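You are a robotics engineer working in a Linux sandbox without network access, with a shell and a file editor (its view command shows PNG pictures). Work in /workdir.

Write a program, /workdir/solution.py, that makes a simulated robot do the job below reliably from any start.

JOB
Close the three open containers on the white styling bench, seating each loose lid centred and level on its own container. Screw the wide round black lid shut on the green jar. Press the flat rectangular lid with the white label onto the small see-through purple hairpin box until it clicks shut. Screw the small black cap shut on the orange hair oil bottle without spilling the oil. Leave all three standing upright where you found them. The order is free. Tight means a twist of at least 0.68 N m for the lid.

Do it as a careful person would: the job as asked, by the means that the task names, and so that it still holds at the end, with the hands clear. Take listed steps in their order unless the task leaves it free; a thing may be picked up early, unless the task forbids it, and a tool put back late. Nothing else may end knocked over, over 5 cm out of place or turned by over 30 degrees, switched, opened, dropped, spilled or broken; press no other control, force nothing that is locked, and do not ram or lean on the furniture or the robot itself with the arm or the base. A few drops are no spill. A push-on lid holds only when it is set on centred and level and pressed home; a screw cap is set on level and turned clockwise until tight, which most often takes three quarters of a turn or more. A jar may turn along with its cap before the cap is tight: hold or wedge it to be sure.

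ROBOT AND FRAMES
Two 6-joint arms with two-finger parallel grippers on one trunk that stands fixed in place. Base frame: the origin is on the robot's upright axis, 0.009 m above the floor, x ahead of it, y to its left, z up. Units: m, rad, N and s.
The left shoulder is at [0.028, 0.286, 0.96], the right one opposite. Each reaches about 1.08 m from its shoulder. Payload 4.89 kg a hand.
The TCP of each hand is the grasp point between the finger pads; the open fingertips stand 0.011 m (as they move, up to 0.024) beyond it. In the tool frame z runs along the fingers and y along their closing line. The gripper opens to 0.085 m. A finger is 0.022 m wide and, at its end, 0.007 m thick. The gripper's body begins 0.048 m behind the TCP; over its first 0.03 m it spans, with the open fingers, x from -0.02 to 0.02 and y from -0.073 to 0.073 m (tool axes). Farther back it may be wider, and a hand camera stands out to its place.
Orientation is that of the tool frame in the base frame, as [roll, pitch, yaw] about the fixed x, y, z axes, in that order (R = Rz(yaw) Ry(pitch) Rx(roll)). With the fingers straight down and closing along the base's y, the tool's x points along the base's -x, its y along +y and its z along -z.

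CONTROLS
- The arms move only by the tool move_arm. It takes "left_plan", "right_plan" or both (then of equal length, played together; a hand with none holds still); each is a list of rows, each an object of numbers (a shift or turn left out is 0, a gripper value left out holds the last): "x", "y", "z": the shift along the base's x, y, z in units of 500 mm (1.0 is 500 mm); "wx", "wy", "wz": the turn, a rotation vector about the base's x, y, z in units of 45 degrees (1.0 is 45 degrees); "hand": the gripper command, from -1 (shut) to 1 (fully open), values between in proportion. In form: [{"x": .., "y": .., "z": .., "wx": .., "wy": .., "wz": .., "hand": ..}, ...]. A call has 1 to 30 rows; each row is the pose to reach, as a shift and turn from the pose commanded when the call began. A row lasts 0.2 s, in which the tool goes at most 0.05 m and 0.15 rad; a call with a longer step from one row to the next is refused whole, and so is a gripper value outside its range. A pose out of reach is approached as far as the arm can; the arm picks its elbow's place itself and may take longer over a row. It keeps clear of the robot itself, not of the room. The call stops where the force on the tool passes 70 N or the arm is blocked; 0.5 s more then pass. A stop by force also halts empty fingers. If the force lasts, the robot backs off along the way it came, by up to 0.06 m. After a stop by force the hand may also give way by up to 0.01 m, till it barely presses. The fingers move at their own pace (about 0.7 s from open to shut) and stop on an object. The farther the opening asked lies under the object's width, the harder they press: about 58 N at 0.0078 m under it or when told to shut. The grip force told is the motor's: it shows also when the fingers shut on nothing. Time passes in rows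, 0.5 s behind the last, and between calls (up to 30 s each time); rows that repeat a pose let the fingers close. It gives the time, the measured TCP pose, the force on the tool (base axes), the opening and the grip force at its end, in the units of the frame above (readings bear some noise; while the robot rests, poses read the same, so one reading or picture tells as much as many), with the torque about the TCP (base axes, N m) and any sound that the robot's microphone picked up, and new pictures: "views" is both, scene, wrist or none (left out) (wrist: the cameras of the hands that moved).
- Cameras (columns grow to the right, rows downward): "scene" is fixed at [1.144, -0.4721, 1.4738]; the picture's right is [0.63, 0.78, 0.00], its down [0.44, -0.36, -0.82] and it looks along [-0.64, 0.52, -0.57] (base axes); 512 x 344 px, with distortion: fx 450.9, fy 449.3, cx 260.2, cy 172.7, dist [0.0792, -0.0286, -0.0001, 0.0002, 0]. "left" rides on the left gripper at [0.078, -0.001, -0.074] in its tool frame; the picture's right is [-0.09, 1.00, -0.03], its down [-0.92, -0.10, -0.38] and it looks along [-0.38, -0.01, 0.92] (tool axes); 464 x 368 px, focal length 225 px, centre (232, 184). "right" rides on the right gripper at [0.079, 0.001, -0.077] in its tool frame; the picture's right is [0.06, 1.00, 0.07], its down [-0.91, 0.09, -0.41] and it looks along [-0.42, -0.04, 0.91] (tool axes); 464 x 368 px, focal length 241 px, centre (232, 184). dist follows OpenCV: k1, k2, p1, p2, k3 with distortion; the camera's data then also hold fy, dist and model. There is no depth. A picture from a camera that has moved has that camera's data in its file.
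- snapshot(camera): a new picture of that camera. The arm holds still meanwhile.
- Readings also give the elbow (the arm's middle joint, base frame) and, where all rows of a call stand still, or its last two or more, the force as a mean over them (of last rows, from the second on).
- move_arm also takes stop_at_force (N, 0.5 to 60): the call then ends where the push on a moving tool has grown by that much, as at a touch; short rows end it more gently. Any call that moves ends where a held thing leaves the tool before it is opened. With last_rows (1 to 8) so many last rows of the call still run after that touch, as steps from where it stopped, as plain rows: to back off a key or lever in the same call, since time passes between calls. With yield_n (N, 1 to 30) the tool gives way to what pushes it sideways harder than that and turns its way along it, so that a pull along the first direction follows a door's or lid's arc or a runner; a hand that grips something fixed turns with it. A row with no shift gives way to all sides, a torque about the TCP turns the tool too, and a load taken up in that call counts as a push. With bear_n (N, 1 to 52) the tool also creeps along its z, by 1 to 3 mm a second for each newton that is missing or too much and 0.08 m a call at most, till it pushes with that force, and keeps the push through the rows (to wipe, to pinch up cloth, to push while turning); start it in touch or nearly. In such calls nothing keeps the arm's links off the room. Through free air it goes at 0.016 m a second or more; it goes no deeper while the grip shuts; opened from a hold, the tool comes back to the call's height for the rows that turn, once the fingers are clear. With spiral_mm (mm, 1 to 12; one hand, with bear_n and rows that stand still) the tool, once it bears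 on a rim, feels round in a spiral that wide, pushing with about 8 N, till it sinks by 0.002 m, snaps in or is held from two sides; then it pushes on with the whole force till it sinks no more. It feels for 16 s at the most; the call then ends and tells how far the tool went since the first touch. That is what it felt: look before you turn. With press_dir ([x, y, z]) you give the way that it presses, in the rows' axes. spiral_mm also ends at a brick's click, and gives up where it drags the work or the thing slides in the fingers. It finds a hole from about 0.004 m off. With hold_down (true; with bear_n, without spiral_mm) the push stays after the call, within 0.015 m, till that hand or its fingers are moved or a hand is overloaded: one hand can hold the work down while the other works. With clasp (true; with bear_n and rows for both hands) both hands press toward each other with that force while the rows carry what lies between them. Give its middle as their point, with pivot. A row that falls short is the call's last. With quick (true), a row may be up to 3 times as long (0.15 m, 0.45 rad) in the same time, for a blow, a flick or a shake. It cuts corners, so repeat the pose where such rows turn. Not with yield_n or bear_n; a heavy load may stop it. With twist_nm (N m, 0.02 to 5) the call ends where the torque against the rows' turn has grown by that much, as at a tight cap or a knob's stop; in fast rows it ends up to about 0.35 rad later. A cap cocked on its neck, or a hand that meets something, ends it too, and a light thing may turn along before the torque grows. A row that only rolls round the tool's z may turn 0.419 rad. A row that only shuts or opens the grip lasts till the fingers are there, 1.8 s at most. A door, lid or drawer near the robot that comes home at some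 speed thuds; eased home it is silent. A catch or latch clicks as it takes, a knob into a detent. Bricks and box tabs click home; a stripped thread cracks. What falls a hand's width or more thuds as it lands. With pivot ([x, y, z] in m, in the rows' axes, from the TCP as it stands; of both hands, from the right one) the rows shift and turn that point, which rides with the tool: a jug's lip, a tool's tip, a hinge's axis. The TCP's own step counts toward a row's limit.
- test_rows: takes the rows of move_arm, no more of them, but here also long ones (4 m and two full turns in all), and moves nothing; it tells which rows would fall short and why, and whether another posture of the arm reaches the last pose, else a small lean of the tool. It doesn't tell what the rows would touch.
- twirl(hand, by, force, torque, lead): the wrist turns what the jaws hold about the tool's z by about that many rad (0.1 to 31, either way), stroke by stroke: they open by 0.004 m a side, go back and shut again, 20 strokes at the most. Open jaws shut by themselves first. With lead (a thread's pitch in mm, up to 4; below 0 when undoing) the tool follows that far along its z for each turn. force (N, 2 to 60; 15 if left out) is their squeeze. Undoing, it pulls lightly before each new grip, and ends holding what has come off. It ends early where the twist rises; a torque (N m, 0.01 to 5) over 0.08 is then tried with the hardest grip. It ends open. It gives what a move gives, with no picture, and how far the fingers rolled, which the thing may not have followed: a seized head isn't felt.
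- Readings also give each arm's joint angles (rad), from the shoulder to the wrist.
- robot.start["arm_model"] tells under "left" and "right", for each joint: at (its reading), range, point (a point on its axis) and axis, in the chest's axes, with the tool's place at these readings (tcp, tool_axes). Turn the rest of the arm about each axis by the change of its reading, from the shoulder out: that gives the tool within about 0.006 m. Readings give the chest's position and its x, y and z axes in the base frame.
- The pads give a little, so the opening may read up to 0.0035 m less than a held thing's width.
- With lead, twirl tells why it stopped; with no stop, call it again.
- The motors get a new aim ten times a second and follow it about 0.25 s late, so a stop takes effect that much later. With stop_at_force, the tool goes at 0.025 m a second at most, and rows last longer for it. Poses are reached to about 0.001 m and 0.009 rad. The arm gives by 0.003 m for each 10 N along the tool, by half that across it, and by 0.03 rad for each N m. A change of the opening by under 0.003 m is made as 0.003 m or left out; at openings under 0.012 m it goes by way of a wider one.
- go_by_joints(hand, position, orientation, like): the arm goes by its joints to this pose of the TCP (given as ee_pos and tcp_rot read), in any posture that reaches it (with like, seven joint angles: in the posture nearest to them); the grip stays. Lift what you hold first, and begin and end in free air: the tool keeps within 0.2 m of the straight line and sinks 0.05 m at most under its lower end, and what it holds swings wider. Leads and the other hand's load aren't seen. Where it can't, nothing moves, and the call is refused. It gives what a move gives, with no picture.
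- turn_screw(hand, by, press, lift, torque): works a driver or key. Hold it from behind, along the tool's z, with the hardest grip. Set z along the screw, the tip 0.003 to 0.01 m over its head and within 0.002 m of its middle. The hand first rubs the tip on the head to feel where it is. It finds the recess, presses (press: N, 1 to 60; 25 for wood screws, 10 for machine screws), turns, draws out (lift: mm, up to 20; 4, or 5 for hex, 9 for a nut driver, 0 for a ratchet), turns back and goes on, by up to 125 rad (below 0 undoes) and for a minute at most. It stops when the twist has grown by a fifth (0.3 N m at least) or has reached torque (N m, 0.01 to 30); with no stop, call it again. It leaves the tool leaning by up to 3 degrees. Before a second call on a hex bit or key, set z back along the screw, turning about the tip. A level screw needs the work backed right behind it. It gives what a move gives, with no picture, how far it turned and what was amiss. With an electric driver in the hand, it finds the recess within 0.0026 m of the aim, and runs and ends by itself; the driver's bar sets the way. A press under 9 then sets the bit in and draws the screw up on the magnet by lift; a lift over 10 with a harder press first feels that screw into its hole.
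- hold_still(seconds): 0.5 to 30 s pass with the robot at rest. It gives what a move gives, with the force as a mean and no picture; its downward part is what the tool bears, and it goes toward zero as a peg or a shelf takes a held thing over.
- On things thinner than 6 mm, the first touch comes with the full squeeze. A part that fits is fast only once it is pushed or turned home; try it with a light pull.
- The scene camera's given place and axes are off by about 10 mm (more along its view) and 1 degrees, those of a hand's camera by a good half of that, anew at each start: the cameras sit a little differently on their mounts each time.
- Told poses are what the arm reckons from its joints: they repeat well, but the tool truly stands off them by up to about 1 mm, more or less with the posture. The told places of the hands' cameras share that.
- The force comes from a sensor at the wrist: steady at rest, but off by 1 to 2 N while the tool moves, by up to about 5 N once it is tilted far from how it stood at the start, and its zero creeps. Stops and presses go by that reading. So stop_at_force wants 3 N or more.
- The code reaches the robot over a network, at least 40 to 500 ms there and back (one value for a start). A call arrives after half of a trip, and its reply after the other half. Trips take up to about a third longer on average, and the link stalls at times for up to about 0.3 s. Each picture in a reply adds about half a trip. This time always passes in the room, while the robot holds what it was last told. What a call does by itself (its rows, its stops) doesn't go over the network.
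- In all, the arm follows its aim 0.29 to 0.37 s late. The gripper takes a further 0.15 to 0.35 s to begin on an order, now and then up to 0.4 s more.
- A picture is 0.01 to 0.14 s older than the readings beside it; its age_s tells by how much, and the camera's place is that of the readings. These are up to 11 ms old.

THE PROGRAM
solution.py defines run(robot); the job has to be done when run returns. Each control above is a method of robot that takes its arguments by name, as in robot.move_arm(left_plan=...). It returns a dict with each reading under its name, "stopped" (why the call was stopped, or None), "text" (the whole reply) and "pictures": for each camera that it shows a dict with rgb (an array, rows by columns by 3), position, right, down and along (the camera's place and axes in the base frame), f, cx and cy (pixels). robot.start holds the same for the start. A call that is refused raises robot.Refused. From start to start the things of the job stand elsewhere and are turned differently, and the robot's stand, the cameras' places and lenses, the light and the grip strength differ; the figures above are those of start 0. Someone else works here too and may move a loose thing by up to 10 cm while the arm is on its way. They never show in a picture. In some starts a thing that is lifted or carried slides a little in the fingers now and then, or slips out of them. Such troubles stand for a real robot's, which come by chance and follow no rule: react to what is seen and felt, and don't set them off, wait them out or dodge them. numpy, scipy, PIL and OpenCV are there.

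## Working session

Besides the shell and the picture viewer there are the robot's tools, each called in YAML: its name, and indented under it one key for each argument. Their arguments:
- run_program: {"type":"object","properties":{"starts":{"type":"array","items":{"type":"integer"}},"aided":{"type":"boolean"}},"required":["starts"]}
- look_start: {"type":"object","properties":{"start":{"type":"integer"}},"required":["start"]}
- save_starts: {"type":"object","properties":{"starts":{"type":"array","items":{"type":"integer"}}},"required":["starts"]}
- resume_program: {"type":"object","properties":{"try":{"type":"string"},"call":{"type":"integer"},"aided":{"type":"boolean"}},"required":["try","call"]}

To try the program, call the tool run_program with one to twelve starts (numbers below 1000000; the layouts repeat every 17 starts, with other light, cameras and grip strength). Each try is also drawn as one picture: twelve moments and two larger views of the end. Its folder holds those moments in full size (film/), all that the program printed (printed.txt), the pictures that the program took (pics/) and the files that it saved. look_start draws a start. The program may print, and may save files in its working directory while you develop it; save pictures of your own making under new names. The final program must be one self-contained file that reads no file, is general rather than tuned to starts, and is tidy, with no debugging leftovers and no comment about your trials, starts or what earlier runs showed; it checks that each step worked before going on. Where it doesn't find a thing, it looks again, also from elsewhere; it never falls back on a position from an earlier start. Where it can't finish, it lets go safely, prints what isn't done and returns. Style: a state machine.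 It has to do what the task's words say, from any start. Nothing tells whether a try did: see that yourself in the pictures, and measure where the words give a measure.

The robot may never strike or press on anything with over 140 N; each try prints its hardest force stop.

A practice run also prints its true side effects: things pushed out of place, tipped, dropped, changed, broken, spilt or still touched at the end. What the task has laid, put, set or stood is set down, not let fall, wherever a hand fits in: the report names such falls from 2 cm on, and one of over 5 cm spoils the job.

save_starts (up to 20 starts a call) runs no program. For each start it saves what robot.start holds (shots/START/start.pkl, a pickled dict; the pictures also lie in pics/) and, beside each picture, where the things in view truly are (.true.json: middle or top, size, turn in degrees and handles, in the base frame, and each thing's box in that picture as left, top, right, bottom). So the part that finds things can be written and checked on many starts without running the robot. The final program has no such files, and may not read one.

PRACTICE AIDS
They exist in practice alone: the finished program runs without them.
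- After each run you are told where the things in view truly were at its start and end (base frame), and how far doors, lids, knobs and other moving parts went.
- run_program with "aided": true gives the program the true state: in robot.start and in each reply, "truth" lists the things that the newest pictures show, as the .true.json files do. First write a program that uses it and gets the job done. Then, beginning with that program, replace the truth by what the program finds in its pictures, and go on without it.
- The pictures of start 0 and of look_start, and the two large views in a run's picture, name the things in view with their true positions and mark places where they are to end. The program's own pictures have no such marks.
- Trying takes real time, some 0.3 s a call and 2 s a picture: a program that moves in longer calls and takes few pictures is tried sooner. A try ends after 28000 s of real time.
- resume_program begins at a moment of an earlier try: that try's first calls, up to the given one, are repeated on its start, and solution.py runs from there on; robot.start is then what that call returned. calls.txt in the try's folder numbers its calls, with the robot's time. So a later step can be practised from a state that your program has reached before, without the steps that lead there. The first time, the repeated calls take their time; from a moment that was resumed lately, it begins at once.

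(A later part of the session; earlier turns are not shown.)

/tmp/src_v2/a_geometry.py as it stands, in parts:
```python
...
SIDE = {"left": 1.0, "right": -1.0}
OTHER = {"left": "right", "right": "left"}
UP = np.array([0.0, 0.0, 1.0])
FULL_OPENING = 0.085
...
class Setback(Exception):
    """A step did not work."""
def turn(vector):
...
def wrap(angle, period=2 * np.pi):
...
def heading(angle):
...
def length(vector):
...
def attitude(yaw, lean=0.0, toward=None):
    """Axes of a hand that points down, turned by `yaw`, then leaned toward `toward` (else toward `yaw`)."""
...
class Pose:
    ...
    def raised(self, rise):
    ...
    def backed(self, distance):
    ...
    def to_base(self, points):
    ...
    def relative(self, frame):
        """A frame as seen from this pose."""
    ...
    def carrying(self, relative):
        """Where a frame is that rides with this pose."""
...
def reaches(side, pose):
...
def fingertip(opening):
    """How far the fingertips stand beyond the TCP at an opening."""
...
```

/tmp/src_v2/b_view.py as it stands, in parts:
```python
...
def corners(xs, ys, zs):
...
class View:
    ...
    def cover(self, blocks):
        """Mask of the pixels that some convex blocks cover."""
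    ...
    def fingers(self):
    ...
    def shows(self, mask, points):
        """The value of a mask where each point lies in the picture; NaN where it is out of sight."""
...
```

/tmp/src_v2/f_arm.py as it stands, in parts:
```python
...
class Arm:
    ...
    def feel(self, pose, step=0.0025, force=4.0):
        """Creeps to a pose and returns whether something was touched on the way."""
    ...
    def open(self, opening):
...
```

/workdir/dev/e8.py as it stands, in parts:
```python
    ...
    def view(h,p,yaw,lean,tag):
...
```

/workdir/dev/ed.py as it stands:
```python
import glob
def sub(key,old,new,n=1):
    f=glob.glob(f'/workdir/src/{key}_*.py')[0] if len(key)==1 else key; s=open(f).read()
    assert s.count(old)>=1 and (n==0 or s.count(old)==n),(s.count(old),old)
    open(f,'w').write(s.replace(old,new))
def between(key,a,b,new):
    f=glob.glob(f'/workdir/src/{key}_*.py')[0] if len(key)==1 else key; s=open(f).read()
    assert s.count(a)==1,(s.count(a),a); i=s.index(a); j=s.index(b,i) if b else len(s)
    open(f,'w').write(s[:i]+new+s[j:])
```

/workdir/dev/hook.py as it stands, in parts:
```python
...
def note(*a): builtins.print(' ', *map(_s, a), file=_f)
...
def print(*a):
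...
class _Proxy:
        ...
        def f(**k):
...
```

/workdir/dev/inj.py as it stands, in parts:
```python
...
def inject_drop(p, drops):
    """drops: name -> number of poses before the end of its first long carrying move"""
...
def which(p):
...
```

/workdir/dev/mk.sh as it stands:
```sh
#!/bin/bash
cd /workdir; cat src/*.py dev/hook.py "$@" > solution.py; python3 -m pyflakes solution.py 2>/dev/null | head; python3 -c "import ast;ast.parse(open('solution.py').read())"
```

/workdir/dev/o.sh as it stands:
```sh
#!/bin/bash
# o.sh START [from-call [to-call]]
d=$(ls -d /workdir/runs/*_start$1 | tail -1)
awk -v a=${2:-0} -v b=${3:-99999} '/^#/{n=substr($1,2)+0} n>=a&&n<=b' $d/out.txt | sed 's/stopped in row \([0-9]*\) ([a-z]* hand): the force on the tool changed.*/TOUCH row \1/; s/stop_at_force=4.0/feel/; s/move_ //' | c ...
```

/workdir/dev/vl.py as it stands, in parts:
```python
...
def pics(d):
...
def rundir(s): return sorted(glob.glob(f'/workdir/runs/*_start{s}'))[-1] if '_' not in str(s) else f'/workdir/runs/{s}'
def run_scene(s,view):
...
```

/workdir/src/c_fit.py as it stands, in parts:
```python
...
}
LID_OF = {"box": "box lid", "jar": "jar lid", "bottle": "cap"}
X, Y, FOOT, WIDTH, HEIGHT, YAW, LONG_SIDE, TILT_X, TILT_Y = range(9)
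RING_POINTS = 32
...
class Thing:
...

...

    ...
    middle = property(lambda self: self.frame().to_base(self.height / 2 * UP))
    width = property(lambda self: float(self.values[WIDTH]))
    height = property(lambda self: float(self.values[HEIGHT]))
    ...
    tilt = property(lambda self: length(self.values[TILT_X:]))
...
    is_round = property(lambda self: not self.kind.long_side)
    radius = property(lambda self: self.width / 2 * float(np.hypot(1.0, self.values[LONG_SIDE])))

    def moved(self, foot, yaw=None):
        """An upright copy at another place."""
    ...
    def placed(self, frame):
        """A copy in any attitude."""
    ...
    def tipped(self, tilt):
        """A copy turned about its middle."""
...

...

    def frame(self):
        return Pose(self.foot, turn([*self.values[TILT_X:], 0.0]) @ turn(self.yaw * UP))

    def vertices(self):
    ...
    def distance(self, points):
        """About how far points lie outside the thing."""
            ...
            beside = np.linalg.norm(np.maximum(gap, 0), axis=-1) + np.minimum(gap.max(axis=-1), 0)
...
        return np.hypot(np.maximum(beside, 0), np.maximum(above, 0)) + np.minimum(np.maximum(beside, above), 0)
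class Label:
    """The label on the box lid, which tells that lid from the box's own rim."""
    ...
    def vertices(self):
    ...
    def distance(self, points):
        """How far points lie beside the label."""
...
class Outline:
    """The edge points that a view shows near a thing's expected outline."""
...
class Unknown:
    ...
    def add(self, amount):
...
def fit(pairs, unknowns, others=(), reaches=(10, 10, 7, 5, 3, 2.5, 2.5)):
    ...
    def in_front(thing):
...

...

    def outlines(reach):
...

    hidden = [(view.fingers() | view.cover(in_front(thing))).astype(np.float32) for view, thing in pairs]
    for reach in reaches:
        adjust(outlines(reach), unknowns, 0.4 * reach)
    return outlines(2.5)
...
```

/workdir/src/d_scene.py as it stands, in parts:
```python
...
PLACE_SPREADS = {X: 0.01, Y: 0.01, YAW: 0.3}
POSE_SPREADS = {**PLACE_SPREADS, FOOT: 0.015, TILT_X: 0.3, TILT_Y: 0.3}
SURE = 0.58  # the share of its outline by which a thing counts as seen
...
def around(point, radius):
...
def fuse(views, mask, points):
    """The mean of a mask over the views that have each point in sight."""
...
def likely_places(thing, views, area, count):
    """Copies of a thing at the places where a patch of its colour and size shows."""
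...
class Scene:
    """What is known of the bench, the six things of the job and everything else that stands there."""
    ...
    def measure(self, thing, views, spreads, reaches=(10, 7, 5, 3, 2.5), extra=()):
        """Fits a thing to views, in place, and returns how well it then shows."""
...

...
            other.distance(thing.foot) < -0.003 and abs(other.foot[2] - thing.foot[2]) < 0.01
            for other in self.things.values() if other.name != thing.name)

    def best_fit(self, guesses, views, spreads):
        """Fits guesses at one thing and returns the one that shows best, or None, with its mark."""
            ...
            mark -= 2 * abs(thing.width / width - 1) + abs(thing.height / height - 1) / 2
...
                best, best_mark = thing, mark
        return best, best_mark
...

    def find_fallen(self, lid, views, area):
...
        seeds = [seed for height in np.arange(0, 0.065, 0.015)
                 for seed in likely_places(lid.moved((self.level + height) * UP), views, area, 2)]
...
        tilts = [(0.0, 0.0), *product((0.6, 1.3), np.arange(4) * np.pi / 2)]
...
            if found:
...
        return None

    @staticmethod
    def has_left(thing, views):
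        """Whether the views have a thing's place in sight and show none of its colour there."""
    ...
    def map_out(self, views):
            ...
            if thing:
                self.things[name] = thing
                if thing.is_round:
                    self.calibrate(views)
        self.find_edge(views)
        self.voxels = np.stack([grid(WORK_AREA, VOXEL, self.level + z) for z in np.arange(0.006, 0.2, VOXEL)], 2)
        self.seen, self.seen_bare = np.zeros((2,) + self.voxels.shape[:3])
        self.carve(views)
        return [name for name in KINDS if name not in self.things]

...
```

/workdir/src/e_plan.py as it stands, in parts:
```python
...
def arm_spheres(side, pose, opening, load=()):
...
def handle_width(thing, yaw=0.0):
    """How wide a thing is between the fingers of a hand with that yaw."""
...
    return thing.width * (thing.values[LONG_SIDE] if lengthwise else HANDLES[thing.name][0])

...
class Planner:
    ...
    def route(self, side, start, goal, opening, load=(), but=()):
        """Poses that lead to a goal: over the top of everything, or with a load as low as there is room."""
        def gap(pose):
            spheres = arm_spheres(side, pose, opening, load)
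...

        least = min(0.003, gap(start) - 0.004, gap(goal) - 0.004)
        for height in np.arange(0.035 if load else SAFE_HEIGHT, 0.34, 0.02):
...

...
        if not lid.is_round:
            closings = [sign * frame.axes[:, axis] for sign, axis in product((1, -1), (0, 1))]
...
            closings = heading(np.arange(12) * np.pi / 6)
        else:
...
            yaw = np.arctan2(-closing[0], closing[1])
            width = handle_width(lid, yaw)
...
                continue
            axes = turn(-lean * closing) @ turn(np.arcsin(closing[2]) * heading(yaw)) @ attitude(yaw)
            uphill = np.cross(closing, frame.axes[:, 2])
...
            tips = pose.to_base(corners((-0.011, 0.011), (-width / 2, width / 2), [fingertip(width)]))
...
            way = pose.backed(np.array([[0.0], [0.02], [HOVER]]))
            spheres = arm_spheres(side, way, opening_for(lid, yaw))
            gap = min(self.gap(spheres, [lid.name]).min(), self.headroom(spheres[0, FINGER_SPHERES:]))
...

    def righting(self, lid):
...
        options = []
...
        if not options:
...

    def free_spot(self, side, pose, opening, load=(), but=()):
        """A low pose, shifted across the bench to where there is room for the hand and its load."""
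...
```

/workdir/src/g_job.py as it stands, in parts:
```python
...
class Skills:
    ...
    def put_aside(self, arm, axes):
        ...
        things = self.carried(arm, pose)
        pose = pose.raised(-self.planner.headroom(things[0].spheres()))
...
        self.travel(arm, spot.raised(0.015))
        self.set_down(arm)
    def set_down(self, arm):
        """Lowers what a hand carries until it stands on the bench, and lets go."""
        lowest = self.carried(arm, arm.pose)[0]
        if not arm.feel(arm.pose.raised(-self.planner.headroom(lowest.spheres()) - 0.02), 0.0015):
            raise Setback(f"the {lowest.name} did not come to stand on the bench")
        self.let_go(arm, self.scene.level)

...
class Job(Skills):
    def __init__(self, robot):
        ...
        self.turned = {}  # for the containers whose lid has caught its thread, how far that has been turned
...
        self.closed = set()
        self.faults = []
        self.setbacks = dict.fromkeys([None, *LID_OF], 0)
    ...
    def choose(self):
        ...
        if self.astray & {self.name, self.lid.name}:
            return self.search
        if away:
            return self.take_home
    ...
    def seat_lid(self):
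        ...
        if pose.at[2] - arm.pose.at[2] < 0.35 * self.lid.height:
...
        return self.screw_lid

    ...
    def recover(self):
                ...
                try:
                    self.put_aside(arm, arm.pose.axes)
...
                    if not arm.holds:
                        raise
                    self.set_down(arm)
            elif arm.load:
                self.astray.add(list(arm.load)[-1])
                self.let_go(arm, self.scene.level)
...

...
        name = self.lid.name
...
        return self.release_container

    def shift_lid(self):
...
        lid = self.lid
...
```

View /workdir/dev/a.png

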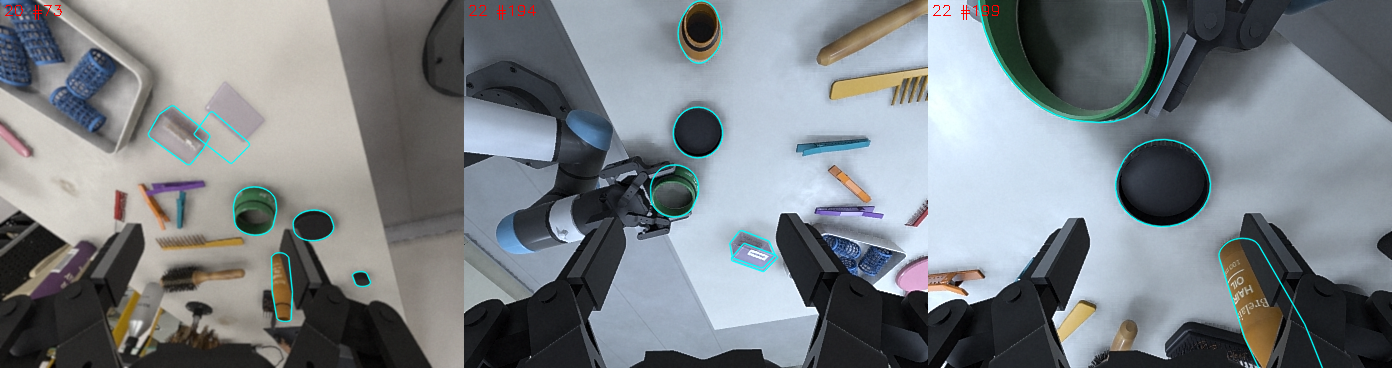

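```bash
cd /workdir && cp -r src /tmp/src_v2 && python3 - <<'E'
import sys; sys.path.insert(0,'dev')
from ed import *
# ---- things
sub('c','''    is_round = property(''','''    is_upside_down = property(lambda self: self.tilt > np.pi / 2)
    is_round = property(''')
sub('c','''    def frame(self):
''','''    def laid_flat(self, level):
        """A copy that lies flat at a height, on the face that is now the lower one."""
        x, y, _ = self.frame().axes[:, 0]
        upright = self.moved([*self.middle[:2], level], np.arctan2(y, x))
        return upright.tipped(np.pi * heading(upright.yaw)) if self.is_upside_down else upright

    def frame(self):
''')
sub('c','above = local[..., 2] - self.height','above = np.maximum(local[..., 2] - self.height, -local[..., 2] - 0.01)')
sub('c','''    def outlines(reach):
        return [Outline(view, part, mask, reach) for (view, thing), mask in zip(pairs, hidden)
                for part in ([thing, Label(thing)] if thing.name == "box lid" else [thing])]
''','''    def parts(thing):
        return [thing, Label(thing)] if thing.name == "box lid" and not thing.is_upside_down else [thing]

    def outlines(reach):
        return [Outline(view, part, mask, reach) for (view, thing), mask in zip(pairs, hidden) for part in parts(thing)]
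''')
sub('c','''    hidden = [(view.fingers() | view.cover(in_front(thing))).astype(np.float32) for view, thing in pairs]

''','')
sub('c','''    for reach in reaches:
''','''    hidden = [(view.fingers() | view.cover(in_front(thing))).astype(np.float32) for view, thing in pairs]
    for reach in reaches:
''')
between('d','''    def find_fallen''','''    @staticmethod
    def has_left''','''    def find_fallen(self, lid, views, area):
        """A copy of a lid where the views show it, be it tilted, upside down or on top of something; or None."""
        seeds = [seed for height in np.arange(0, 0.065, 0.015)
                 for seed in likely_places(lid.moved((self.level + height) * UP), views, area, 2)]
        seeds += [lid.moved(thing.top - lid.height / 2 * UP, thing.yaw) for thing in self.things.values()
                  if LID_OF.get(thing.name) == lid.name]
        tilts = [(0.0, 0.0), *product((0.6, 1.3), np.arange(4) * np.pi / 2)]
        for face in (0.0,) if lid.is_round else (0.0, np.pi):
            guesses = [seed.tipped((face + angle) * heading(seed.yaw + way)) for seed in seeds for angle, way in tilts]
            found, mark = self.best_fit(guesses, views, POSE_SPREADS)
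            if found:
                flats = (found.laid_flat(level) for level in (self.level, found.middle[2] - found.height / 2))
                return next((flat for flat in flats if self.measure(flat, views, PLACE_SPREADS) > mark - 0.08), found)
        return None

''')
sub('d','''            taken = any(other.distance(thing.foot) < -0.003 and abs(other.foot[2] - thing.foot[2]) < 0.01
                        for other in self.things.values() if other.name != thing.name)
            if mark > best_mark and not taken and thing.vertices()[:, 2].min() > self.level - 0.006:
''','''            if mark > best_mark and self.is_possible(thing):
''')
sub('d','''    def best_fit(''','''    def is_possible(self, thing):
        """Whether a thing can be where it seems to be: not in the bench, nor in the place of another."""
        rise = thing.vertices()[:, 2].min() - self.level
        return -0.006 < rise and not (thing.tilt > 2 and rise > 0.006) and not any(
            other.distance(thing.foot) < -0.003 and abs(other.foot[2] - thing.foot[2]) < 0.01
            for other in self.things.values() if other.name != thing.name)

    def best_fit(''')
sub('e','''LID_OF = {"box": "box lid", "jar": "jar lid", "bottle": "cap"}
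''','')
sub('c','''X, Y, FOOT,''','''LID_OF = {"box": "box lid", "jar": "jar lid", "bottle": "cap"}
X, Y, FOOT,''')
# ---- righting
between('e','''    def righting(''','''    def free_spot(''','''    def pinches(self, lid):
        """The ways to grip a lid in any attitude across its width, as (cost, side, pose)."""
        frame = lid.frame()
        is_flat = abs(frame.axes[2, 2]) > 0.999
        if not lid.is_round:
            closings = [sign * frame.axes[:, axis] for sign, axis in product((1, -1), (0, 1))]
        elif is_flat:
            closings = heading(np.arange(12) * np.pi / 6)
        else:
            closings = [sign * lid.tilt_axis for sign in (1, -1)]
        shifts = (0.0,) if lid.is_round or is_flat else (0.0, 0.012, 0.024)
        for side, closing, lean, shift in product(SIDE, closings, np.linspace(-1.1, 1.1, 11), shifts):
            yaw = np.arctan2(-closing[0], closing[1])
            width = handle_width(lid, yaw)
            if abs(yaw) > 2.4 or width > FULL_OPENING - 0.003:
                continue
            axes = turn(-lean * closing) @ turn(np.arcsin(closing[2]) * heading(yaw)) @ attitude(yaw)
            uphill = np.cross(closing, frame.axes[:, 2])
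            pose = Pose(lid.middle + shift * np.sign(uphill[2]) * uphill, axes).backed(fingertip(width) - 0.008)
            tips = pose.to_base(corners((-0.011, 0.011), (-width / 2, width / 2), [fingertip(width)]))
            pose = pose.raised(max(0.0, self.scene.level + 0.001 - tips[:, 2].min()))
            way = pose.backed(np.array([[0.0], [0.02], [HOVER]]))
            spheres = arm_spheres(side, way, opening_for(lid, yaw))
            gap = min(self.gap(spheres, [lid.name]).min(), self.headroom(spheres[0, FINGER_SPHERES:]))
            if gap > 0 and reaches(side, way).all():
                yield tightness(gap, 0.015) + tightness(FULL_OPENING - width, 0.016) + 10 * shift, side, pose

    def righting(self, lid):
        """A hand, its pose round a lid, and the axes with which it lays that flat or lets it tip onto its rim."""
        options = []
        for (cost, side, pose), left_over in product(self.pinches(lid), np.linspace(0, 1.4, 8)):
            axis = lid.tilt_axis
            if lid.tilt > 3:
                axis = pose.axes[:, 1] * np.copysign(1, pose.swing @ pose.axes[:, 1])
            laying = Pose(pose.at, turn(-max(0.0, lid.tilt - left_over) * axis) @ pose.axes)
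            laying = laying.raised(-self.headroom(lid.placed(laying.carrying(pose.relative(lid.frame()))).spheres()))
            body = arm_spheres(side, laying, lid.width)[FINGER_SPHERES:]
            if reaches(side, laying) and self.headroom(body) > 0.006:
                cost += 3 * left_over ** 2 + 0.3 * (length(pose.swing) ** 2 + length(laying.swing) ** 2)
                options.append((cost, side, pose, laying.axes))
        if not options:
            raise Setback(f"the {lid.name} cannot be gripped where it lies")
        return min(options, key=lambda option: option[0])[1:]

''')
sub('c','''    is_upside_down = property(''','''    tilt_axis = property(lambda self: heading(np.arctan2(self.values[TILT_Y], self.values[TILT_X])))
    is_upside_down = property(''')
sub('e','''    lengthwise = not thing.is_round and abs(wrap(yaw - thing.yaw, np.pi)) > np.pi / 4
''','''    lengthwise = not thing.is_round and abs(heading(yaw + np.pi / 2) @ thing.frame().axes[:, 0]) > 0.7
''')
sub('e','''        def gap(pose):
            return self.gap(arm_spheres(side, pose, opening, load), but)

''','''        def gap(pose):
            spheres = arm_spheres(side, pose, opening, load)
            return min(self.gap(spheres, but), self.headroom(spheres) + 0.006 if load else np.inf)

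''')
# ---- job
sub('g','''        spot = self.planner.free_spot(arm.side, pose, arm.open_width, as_load(things, pose), list(arm.load))
''','''        homes = [[*home, self.things[name].radius] for name, home in self.homes.items()]
        planner = Planner(self.scene, np.vstack([self.arms[OTHER[arm.side]].spheres, *homes]))
        spot = planner.free_spot(arm.side, pose, arm.open_width, as_load(things, pose), list(arm.load))
''')
sub('g','''                self.put_aside(arm, arm.pose.axes)
            elif arm.load:''','''                try:
                    self.put_aside(arm, arm.pose.axes)
                except Setback:
                    if not arm.holds:
                        raise
                    self.set_down(arm)
            elif arm.load:''')
sub('g','''        self.things[name] = thing
        return self.choose
''','''        self.things[name] = thing
        if thing is self.lid and thing.is_round:
            self.tumbled.add(name)
            if thing.tilt < 0.25 and length((thing.foot - self.container.foot)[:2]) < 0.004:
                self.turned.setdefault(self.name, 0.0)
                self.things[name] = thing.laid_flat(thing.foot[2])
        return self.choose
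''')
sub('g','''        self.closed = set()
''','''        self.tumbled = set()  # the screw lids that may lie on either face
        self.closed = set()
''')
sub('g','''            raise Setback(f"the {name} did not sink onto the {self.name}")
''','''            return self.after_setback(f"the {name} did not sink onto the {self.name}", self.take_lid_away)
''')
sub('g','''    def shift_lid(self):
        """Lays a lid that lies tilted, on something or out of reach flat on a free spot."""''','''    def take_lid_away(self):
        """Puts down a screw lid that does not go on. If it has fallen or failed before, it must be upside down."""
        name = self.lid.name
        self.put_aside(self.worker, self.worker.pose.axes)
        if name in self.tumbled:
            self.things[name] = self.lid.tipped([np.pi, 0, 0])
        self.tumbled.add(name)
        return self.release_container

    def shift_lid(self):
        """Lays a lid that lies tilted, upside down, on something or out of reach flat on a free spot."""''')
sub('g','''        self.astray.remove(lid.name)
        return self.choose
''','''        return self.search
''')
E
cat > /tmp/f4.py <<'E'
def DEV_INIT(p):
    w = which(p)
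    if w == -263: inject_drop(p, {'box lid': 2, 'jar lid': 0, 'bottle': 3, 'cap': 0, 'bottle+cap': 4})
    elif w == -138: inject_drop(p, {'jar lid': 2, 'jar+jar lid': 5}); p.job.setbacks['bottle'] = p.job.setbacks['box'] = 12
E
dev/mk.sh dev/inj.py /tmp/f4.py
cat > dev/h2.py <<'E'
from vl import *
P=pics(rundir('024_start20')); V=[P[n] for n in (73,75,77,79)]; sc=run_scene('024_start20',V[0])
t0=time.time(); k=sc.things['box lid']; f=sc.find_fallen(k,V,around(k.foot,.2)); print(f.values.round(4),time.time()-t0)
sc.things['box lid']=f
for n in ('box lid','jar lid','cap'):
    l=sc.things[n] if n=='box lid' else sc.things[n].tipped([np.pi,0,0])
    try:
        s,p,a=Planner(sc).righting(l); q=Pose(p.at,a); print(n,s,(p.at-l.middle).round(4),np.degrees([p.yaw,length(p.swing),q.yaw,length(q.swing),l.placed(q.carrying(p.relative(l.frame()))).tilt]).round(),time.time()-t0)
    except Setback as e: print(e)
E
cd dev; python3 h2.py
```

```text
[ 0.8119 -0.416   0.7939  0.0462  0.0043  1.8348  1.6086 -0.8206  3.0325] 5.764142274856567
box lid right [-0.0032  0.0118  0.0185] [105.  63. 105.  48.  69.] 5.8277428150177
jar lid right [-0.0036  0.0063  0.0113] [120.  63. 120.  48.  69.] 6.065409183502197
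cap left [-0.0048 -0.0083  0.0173] [60. 38. 60. 62. 80.] 6.315082550048828
```

```bash
cd /workdir && python3 - <<'E'
import sys; sys.path.insert(0,'dev')
from ed import *
sub('e','''    lengthwise = not thing.is_round and abs(heading(yaw + np.pi / 2) @ thing.frame().axes[:, 0]) > 0.7
''','''    along, across, _ = np.abs(heading(yaw + np.pi / 2) @ thing.frame().axes)
    lengthwise = not thing.is_round and along > across
''')
E
dev/mk.sh dev/inj.py /tmp/f4.py
```

```text
(no output)
```

run_program:
  starts: [20,22]
  aided: true

```text
start 20: the program ran to its end; ended at 993 s after 396 calls; force stops 0; side effects: none; picture: runs/025_start20/film.png
truly, at the start (base frame, m): hair clay jar middle [0.872, -0.263, 0.816], turned -86.0 degrees; hairpin box middle [0.892, -0.437, 0.81], turned 106.0 degrees; hair oil bottle middle [0.907, -0.093, 0.853], turned 2.0 degrees; hairpin box lid middle [0.753, -0.299, 0.793], turned -125.0 degrees; lid middle [0.774, 0.037, 0.8], turned -128.0 degrees; brush pot middle [0.875, 0.085, 0.861], turned -167.0 degrees; lid middle [0.804, -0.166, 0.797], turned -38.0 degrees
truly, at the end (base frame, m): hair clay jar middle [0.871, -0.264, 0.816], turned -100.0 degrees; hairpin box middle [0.891, -0.437, 0.81], turned 105.0 degrees; hair oil bottle middle [0.907, -0.094, 0.853], turned -11.0 degrees; hairpin box lid middle [0.891, -0.437, 0.833], turned -74.0 degrees
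truly, parts that move: teal straightener switch turns from -10 (shut) to 10 (open) degrees: -10 at the start, -10 to -10 on the way, -10 at the end; teal straightener arm turns from -6 (shut) to 0 (open) degrees: -6 at the start, -6 to -6 on the way, -6 at the end; curling tong switch turns from -10 (shut) to 10 (open) degrees: -10 at the start, -10 to -10 on the way, -10 at the end; curling tong lever turns from 0 (shut) to 22 (open) degrees: -0 at the start, -0 to -0 on the way, -0 at the end; brush drawer slides from 0 (shut) to 365 (open) mm: 0 at the start, 0 to 0 on the way, 0 at the end; purple clip jaw turns from 0 (shut) to 32 (open) degrees: -0 at the start, -0 to -0 on the way, -0 at the end; orange clip jaw turns from 0 (shut) to 32 (open) degrees: -0 at the start, -0 to -0 on the way, -0 at the end; teal clip jaw turns from 0 (shut) to 32 (open) degrees: -0 at the start, -0 to -0 on the way, -0 at the end
Setback: injected drop of box lid
Setback: injected drop of jar lid
Setback: injected drop of bottle
Setback: injected drop of cap
All three are closed and in their places.

start 22: the program ran to its end; ended at 1025 s after 397 calls; force stops 0; side effects: none; picture: runs/025_start22/film.png
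truly, at the start (base frame, m): hair clay jar middle [0.863, -0.138, 0.716], turned 94.0 degrees; hairpin box middle [0.846, -0.332, 0.71], turned 139.0 degrees; hair oil bottle middle [0.833, 0.007, 0.748], turned 1.0 degrees; hairpin box lid middle [0.751, -0.21, 0.696], turned -58.0 degrees; brush pot middle [0.856, 0.16, 0.751], turned 112.0 degrees; lid middle [0.75, 0.124, 0.702], turned -69.0 degrees; hairpin middle [0.84, -0.34, 0.697], turned 142.0 degrees; hairpin middle [0.846, -0.332, 0.697], turned 138.0 degrees; lid middle [0.77, -0.08, 0.699], turned -57.0 degrees; teal straightener arm middle [0.97, 0.499, 0.735], turned to -6.0 degrees (shut -6.0, open 0.0)
truly, at the end (base frame, m): hair clay jar middle [0.864, -0.139, 0.716], turned 93.0 degrees; hairpin box middle [0.846, -0.332, 0.71], turned 139.0 degrees; hair oil bottle middle [0.833, 0.007, 0.748], turned 1.0 degrees; hairpin middle [0.84, -0.34, 0.697], turned 142.0 degrees; hairpin middle [0.846, -0.332, 0.697], turned 138.0 degrees; hairpin box lid middle [0.751, -0.21, 0.696], turned -58.0 degrees; hairpin middle [0.853, -0.324, 0.697], turned 134.0 degrees
truly, parts that move: teal straightener arm turns from -6 (shut) to 0 (open) degrees: -6 at the start, -6 to -6 on the way, -6 at the end; teal straightener switch turns from -10 (shut) to 10 (open) degrees: -10 at the start, -10 to -10 on the way, -10 at the end; curling tong switch turns from -10 (shut) to 10 (open) degrees: -10 at the start, -10 to -10 on the way, -10 at the end; curling tong lever turns from 0 (shut) to 22 (open) degrees: -0 at the start, -0 to -0 on the way, -0 at the end; brush drawer slides from 0 (shut) to 354 (open) mm: 0 at the start, 0 to 0 on the way, 0 at the end; red dryer heat switch turns from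 -10 (shut) to 10 (open) degrees: -10 at the start, -10 to -10 on the way, -10 at the end; red dryer power switch turns from -10 (shut) to 10 (open) degrees: -10 at the start, -10 to -10 on the way, -10 at the end; teal clip jaw turns from 0 (shut) to 32 (open) degrees: -0 at the start, -0 to -0 on the way, -0 at the end
Setback: injected drop of jar lid
Setback: the jar lid did not sink onto the jar
Setback: the left hand fell short of its aim
Setback: the left hand fell short of its aim
Setback: the jar is not near the place where it was
Not done: the box is not closed; the bottle is not closed.
```

```bash
cd /workdir && dev/o.sh 20 60 | grep -E "PRINT|found|twirl|depth" | cut -c1-200;  dev/o.sh 22 170 | grep -E "PRINT|found|TRUE|shift_lid" | cut -c1-170; dev/o.sh 22 | grep -B7 -A5 -m1 "fell short" | cut -c1-250
```

```text
PRINT Setback: injected drop of box lid
  found box lid (836.0 -386.9 791.8) -108.42 0.00
  lay depth (0.5 0.3 2.3)
  press depth (0.4 0.5 1.2)
PRINT Setback: injected drop of jar lid
  found jar lid (738.8 -242.6 839.1) -0.00 2.00
#207 twirl r n0 by=9.5 force=10 torque=0.25 lead=4.0 t=512 p(738.2 -244.8 850.4) yaw-43 l0.8 F(-0.1 0.1 0.3) Tz-0.02 w85.2 g0 fingers rolled: 4.625 strokes: 4 stopped: the twist at the wrist rose to t
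PRINT The jar lid is tightened with 1.30 N m.
PRINT Setback: injected drop of bottle
  found bottle (754.5 -91.7 851.8) 0.00 0.00
PRINT Setback: injected drop of cap
  found cap (755.0 -91.5 911.6) -0.00 0.00
#340 twirl l n0 by=9.5 force=10 torque=0.25 lead=4.0 t=865 p(754.3 -93.5 928.0) yaw-76 l0.5 F(-0.2 -0.2 0.2) Tz0.00 w44.9 g0 fingers rolled: 4.73 strokes: 4 stopped: the twist at the wrist rose to the
PRINT The cap is tightened with 0.95 N m.
PRINT Setback: injected drop of bottle+cap
  found cap (882.6 -90.9 908.9) 0.00 0.00
PRINT All three are closed and in their places.
#181 look l TRUE jar[741 42 693-739 y95 t0] jar lid[759 351 693-706 y-177 t0]
  found jar lid (740.5 33.7 724.2) 0.11 0.81
  STATE shift_lid jar
PRINT Setback: the left hand fell short of its aim
#202 look l TRUE jar[765 283 693-739 y96 t0] jar lid[760 362 693-706 y-177 t0]
  found jar lid (765.6 284.3 721.5) 0.00 16.25
  STATE shift_lid jar
PRINT Setback: the left hand fell short of its aim
#222 look l TRUE jar[772 305 693-739 y96 t0] jar lid[761 381 693-706 y-177 t0]
  found jar lid (761.3 379.5 699.0) -0.03 0.00
PRINT Setback: the jar is not near the place where it was
  found jar (771.3 305.3 715.2) 0.00 0.00
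#297 look l TRUE jar[744 -78 706-751 y96 t0]
#303 look r TRUE jar[745 -78 693-739 y96 t0]
#321 look l TRUE jar[745 -77 693-739 y96 t0]
#323 look l TRUE jar[745 -78 693-739 y96 t0]
#325 look l TRUE jar[745 -77 693-739 y96 t0]
#327 look l TRUE jar[746 -78 693-739 y96 t0]
#334 look l TRUE jar lid[761 382 693-706 y-177 t0]
#336 look l TRUE jar[745 -78 693-739 y96 t0] jar lid[745 -78 762-775 y-177 t0]
PRINT The jar lid is tightened with 1.23 N m.
#355 look r TRUE jar[744 -78 693-739 y93 t0] jar lid[744 -78 729-742 y-90 t0]
#364 look r TRUE jar[743 -78 693-739 y93 t0] jar lid[743 -78 729-742 y-91 t0]
PRINT Setback: injected drop of jar+jar lid
#370 look r TRUE jar[833 -114 693-739 y93 t0] jar lid[833 -114 729-742 y-91 t0]
  found jar lid (832.3 -113.7 735.6) -0.03 0.00
#387 look r TRUE jar[833 -113 693-739 y93 t0] jar lid[833 -113 729-742 y-91 t0]
#389 look r TRUE jar[863 -139 704-750 y93 t0] jar lid[863 -139 740-753 y-91 t0]
#394 look r TRUE jar[864 -139 693-739 y93 t0] jar lid[864 -139 729-742 y-91 t0]
PRINT Not done: the box is not closed; the bottle is not closed.
#189 l n30  t=504 p(740.0 33.8 777.4) yaw-90 l0.4 F(-0.3 0.1 0.5) Tz0.03 w85.1 g0
#190 l n1  t=505 p(740.0 33.8 777.3) yaw-90 l0.2 F(-0.4 -0.2 0.3) Tz0.03 w85.1 g0
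#191 l n19 feel t=510 p(740.3 34.0 731.5) yaw-90 l0.0 F(0.1 -0.2 0.4) Tz0.03 w85.1 g0
#192 l n1  t=512 p(740.2 34.0 731.8) yaw-90 l0.1 F(-1.0 0.0 0.5) Tz0.03 w69.6 g61
#193 l n9 stop_at_force=8 t=515 p(740.2 33.7 751.6) yaw-90 l0.1 F(-0.1 0.0 -2.5) Tz0.00 w69.6 g62
#194 l n19  t=520 p(762.6 273.5 731.4) yaw-90 l1.1 F(2.8 0.6 15.5) Tz-0.01 w69.6 g61
#195 l n2  t=522 p(762.5 273.7 731.3) yaw-90 l0.6 F(-6.2 -0.7 41.4) Tz0.08 w69.6 g62
PRINT Setback: the left hand fell short of its aim
  STATE recover jar
#196 l n5  t=524 p(763.8 273.7 730.0) yaw-90 l0.7 F(5.4 -0.9 48.0) Tz0.11 w70.3 g62
#197 l n2  t=525 p(764.1 273.7 728.9) yaw-90 l0.7 F(0.3 -0.2 67.5) Tz0.00 w70.7 g63
#198 l n28 feel t=526 p(765.1 273.8 728.4) yaw-90 l0.7 F(-0.1 -0.4 2.9) Tz0.01 w71.0 g62 TOUCH row 2
#199 l n1  t=528 p(764.9 274.0 728.4) yaw-90 l0.7 F(-0.3 -0.1 0.5) Tz0.01 w85.1 g0
```

```bash
cd /workdir && cat > dev/h3.py <<'E'
from vl import *
import re
for d in sorted(glob.glob('/workdir/runs/02[45]_start*')):
    L=open(d+'/out.txt').read().split('\n'); P=pics(d); c=0
    for i,l in enumerate(L):
        if l.startswith('  found jar lid') or l.startswith('  found cap'):
            name='cap' if 'cap' in l else 'jar lid'; j=max(k for k in range(i) if 'STATE search' in L[k])
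            ns=[int(x.split()[0][1:]) for x in L[j:i] if ' look ' in x]
            if len(ns)>4 or c>4: continue
            c+=1; V=[P[n] for n in ns]; sc=run_scene(d.split('/')[-1],V[0]); k=sc.things[name]
            f=sc.find_fallen(k,V,around(k.foot,.2)); T=V[-1].T[name]
            if f is None: print(d[-11:],name,None); continue
            rim=f.middle+0.9*(f.vertices()[-RING_POINTS:]-f.middle)
            b=np.array([v.shows('black',rim) for v in V])
            print(d[-11:],name,(f.middle*1e3).round(),np.round(np.array(T['centre'])*1e3),'tilt',round(np.degrees(f.tilt)),'mark',round(sc.measure(f,V,{},()),2),'black',np.nanmean(b).round(2),'seen',np.isfinite(b).mean(1).round(1))
E
cd dev; python3 h3.py
```

```text
024_start20 jar lid [ 739. -244.  838.] [ 804. -166.  797.] tilt 0 mark 0.73 black 0.95 seen [1. 1. 1. 1.]
024_start22 jar lid [805. -94. 699.] [805. -94. 699.] tilt 0 mark 0.91 black 1.0 seen [1. 1. 1. 1.]
024_start22 cap [747.  71. 707.] [747.  71. 708.] tilt 89 mark 0.98 black 0.64 seen [1. 1. 1. 1.]
024_start24 jar lid [790. -84. 749.] [766. -33. 749.] tilt 0 mark 0.88 black 1.0 seen [1. 1. 1. 1.]
024_start24 cap [818.  58. 751.] [818.  59. 751.] tilt 0 mark 0.89 black 0.93 seen [1. 1. 1. 1.]
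024_start24 jar lid [664. 132. 825.] [865. -71. 749.] tilt 46 mark 0.67 black 0.6 seen [0.2 0.  0.  0.4]
024_start24 jar lid [731. -41. 790.] [865. -71. 749.] tilt 52 mark 0.76 black 0.36 seen [0.  0.7 1.  0. ]
024_start24 jar lid [867. -71. 747.] [865. -71. 749.] tilt 7 mark 0.79 black 0.83 seen [1. 1. 1. 1.]
025_start20 jar lid [ 739. -243.  839.] [ 739. -244.  841.] tilt 2 mark 0.68 black 0.95 seen [1. 1. 1. 1.]
025_start20 cap [755. -91. 912.] [755. -93. 913.] tilt 0 mark 0.86 black 0.76 seen [1. 1. 1. 1.]
025_start20 cap [883. -92. 906.] [884. -92. 910.] tilt 0 mark 0.76 black 0.88 seen [1. 1. 1. 1.]
025_start22 jar lid [800. -37. 699.] [801. -37. 699.] tilt 0 mark 0.9 black 1.0 seen [1. 1. 1. 1.]
025_start22 jar lid [740.  34. 724.] [759. 351. 699.] tilt 1 mark 0.0 black 0.11 seen [0. 1. 1. 0.]
025_start22 jar lid [766. 284. 722.] [760. 362. 699.] tilt 16 mark 0.74 black 0.37 seen [1. 1. 1. 1.]
025_start22 jar lid [761. 379. 699.] [761. 381. 699.] tilt 0 mark 0.7 black 0.98 seen [1. 1. 1. 1.]
025_start22 jar lid [ 833. -113.  733.] [ 833. -114.  735.] tilt 4 mark 0.77 black 1.0 seen [1. 1. 1. 1.]
```

```bash
cd /workdir && python3 - <<'E'
import sys; sys.path.insert(0,'dev')
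from ed import *
between('d','''    def is_possible(''','''    @staticmethod
    def has_left''','''    def is_possible(self, thing):
        """Whether a thing can be where it seems to be: not in the bench, nor in the place of another."""
        return thing.lowest > self.level - 0.006 and not any(
            other.distance(thing.foot) < -0.003 and abs(other.foot[2] - thing.foot[2]) < 0.01
            for other in self.things.values() if other.name != thing.name)

    def matches(self, guesses, views, spreads):
        """Fits guesses at one thing and returns those that show, as (mark, thing), best first."""
        found = []
        for thing in guesses:
            width, height = thing.width, thing.height
            mark = self.measure(thing, views, spreads)
            mark -= 2 * abs(thing.width / width - 1) + abs(thing.height / height - 1) / 2
            if mark > SURE and self.is_possible(thing):
                found.append((mark, thing))
        return sorted(found, key=lambda match: -match[0])

    def find(self, model, views, area, spreads=PLACE_SPREADS):
        """A copy of the model, upright and as high as that, where the views show it; or None."""
        found = self.matches([model.moved(model.foot), *likely_places(model, views, area, 5)], views, spreads)
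        return found[0][1] if found else None

    def find_fallen(self, lid, views, area):
        """A copy of a lid where the views show it, be it tilted, upside down or on top of something; or None."""
        seeds = [seed for height in np.arange(0, 0.065, 0.015)
                 for seed in likely_places(lid.moved((self.level + height) * UP), views, area, 2)]
        seeds += [lid.moved(thing.top - lid.height / 2 * UP, thing.yaw + flip) for thing in self.things.values()
                  if LID_OF.get(thing.name) == lid.name for flip in (0.0, np.pi)]
        tilts = [(0.0, 0.0), *product((0.6, 1.3), np.arange(4) * np.pi / 2)]
        for face in (0.0,) if lid.is_round else (0.0, np.pi):
            guesses = [seed.tipped((face + angle) * heading(seed.yaw + way)) for seed in seeds for angle, way in tilts]
            for mark, found in self.matches(guesses, views, POSE_SPREADS):
                if not self.is_mouth(found, views):
                    flats = [found.laid_flat(level) for level in (self.level, found.middle[2] - found.height / 2)]
                    flats = [flat for flat in flats if self.measure(flat, views, PLACE_SPREADS) > mark - 0.08]
                    return flats[0] if flats else found
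        return None

    def is_mouth(self, lid, views):
        """Whether what has the outline of a lid is rather the mouth of an open container."""
        if lid.is_round:
            rim = lid.middle + 0.9 * (lid.vertices()[-RING_POINTS:] - lid.middle)
            return fuse(views, lid.kind.colour, rim).mean() < 0.45
        return lid.is_upside_down and lid.lowest > self.level + 0.006

''')
sub('c','''    width = property(''','''    lowest = property(lambda self: float(self.vertices()[:, 2].min()))
    width = property(''')
sub('g','''        pose = pose.raised(-self.planner.headroom(things[0].spheres()))
''','''        load, drop = as_load(things, pose), things[0].lowest - self.scene.level
''')
sub('g','''        spot = planner.free_spot(arm.side, pose, arm.open_width, as_load(things, pose), list(arm.load))
        self.travel(arm, spot.raised(0.015))
''','''        spot = planner.free_spot(arm.side, pose.raised(-drop), arm.open_width, load, list(arm.load))
        self.travel(arm, spot.raised(max(drop, 0.015)))
''')
sub('g','''        lowest = self.carried(arm, arm.pose)[0]
        if not arm.feel(arm.pose.raised(-self.planner.headroom(lowest.spheres()) - 0.02), 0.0015):
            raise Setback(f"the {lowest.name} did not come to stand on the bench")
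''','''        thing = self.carried(arm, arm.pose)[0]
        if not arm.feel(arm.pose.raised(self.scene.level - thing.lowest - 0.02), 0.0015):
            raise Setback(f"the {thing.name} did not come to stand on the bench")
''')
sub('e','''            laying = laying.raised(-self.headroom(lid.placed(laying.carrying(pose.relative(lid.frame()))).spheres()))
''','''            laying = laying.raised(self.scene.level - lid.placed(laying.carrying(pose.relative(lid.frame()))).lowest)
''')
E
grep -n "best_fit" src/*.py dev/*.py | head -3; dev/mk.sh; timeout 500 python3 dev/v8.py 2>&1 | cut -c1-150 | tail -28
```

```text
0 rough None 18 lvl 0.7 [] maxerr 0.9
1 rough None 22 lvl 0.1 [] maxerr 0.9
11 rough None 33 lvl 0.0 [] maxerr 0.6
14 rough None 25 lvl 0.5 [] maxerr 1.3
3 rough None 14 lvl -0.3 [] maxerr 0.8
5 rough None 7 lvl 0.4 [] maxerr 1.9
7 rough None 22 lvl 1.0 [] maxerr 0.7
9 rough None 8 lvl 0.5 [] maxerr 1.3
2 rough None 15 lvl 1.7 [] maxerr 0.5
4 rough None 17 lvl 0.5 [] maxerr 1.0
6 rough None 4 lvl -1.1 [] maxerr 1.7
8 rough None 13 lvl 1.1 [] maxerr 1.5
10 rough None 9 lvl -0.5 [] maxerr 0.9
12 rough None 20 lvl 0.1 [] maxerr 1.3
13 rough None 24 lvl 2.3 [] maxerr 0.6
15 rough None 7 lvl 0.4 [] maxerr 0.5
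16 rough None 24 lvl -0.2 ['box'] maxerr 1.0
1 rough 22 14 lvl 1.0 [] maxerr 1.2
2 rough 7 7 lvl -3.3 [] maxerr 0.4
3 rough 6 14 lvl -0.2 [] maxerr 1.3
4 rough 25 25 lvl 1.7 [] maxerr 0.7
5 rough -1 7 lvl 1.3 [] maxerr 0.8
9 rough 16 16 lvl -0.1 [] maxerr 0.8
11 rough -7 9 lvl 0.8 [] maxerr 1.3
13 rough 16 16 lvl -0.9 [] maxerr 1.0
16 rough 16 16 lvl 1.0 [] maxerr 1.4
```

```bash
cd /workdir && cat >> dev/hook.py <<'E'
_measure, _find, _marks = Scene.measure, Scene.find, []
def _m(self, *a, **k): _marks.append(_measure(self, *a, **k)); return _marks[-1]
def _fi(self, model, views, *a):
    _marks.clear(); r = _find(self, model, views, *a)
    note('find', model.name.replace(' ', '_'), len(views), bool(r), *[float(m) for m in _marks]); return r
Scene.measure, Scene.find = _m, _fi
E
cat > dev/sum.sh <<'E'
#!/bin/bash
# sum.sh RUN : one line per start
for d in /workdir/runs/$1_start*; do echo -n "$(basename $d) "; awk '/ find /{m=0;for(i=5;i<=NF;i++)if($i>m)m=$i; if(m<0.66)printf "%s/%s:%s ",$2,$3,m} /confirm/{k=($3=="lid")?4:3; if($k<0.5)printf "conf-%s%s:%s ",$2,(k==4?"lid":""),$k} /rolled/{match($0,/rolled: [-0-9.]+/);printf "r%.1f ",substr($0,RSTART+8,RLENGTH-8)} /tightened/{printf "T%s ",$(NF-2)} /spiral depth/{printf "SPIRAL "} /bear_n=.*press_dir/{b++} /neighbour/{gsub(/[()]/,""); if($(NF-2)^2+$(NF-1)^2>25)printf "NB-%s ",$2} /Setback/{s++} END{print "press",b,"setbacks",s+0}' $d/out.txt; done
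E
chmod +x dev/sum.sh; dev/mk.sh
```

```text
(no output)
```

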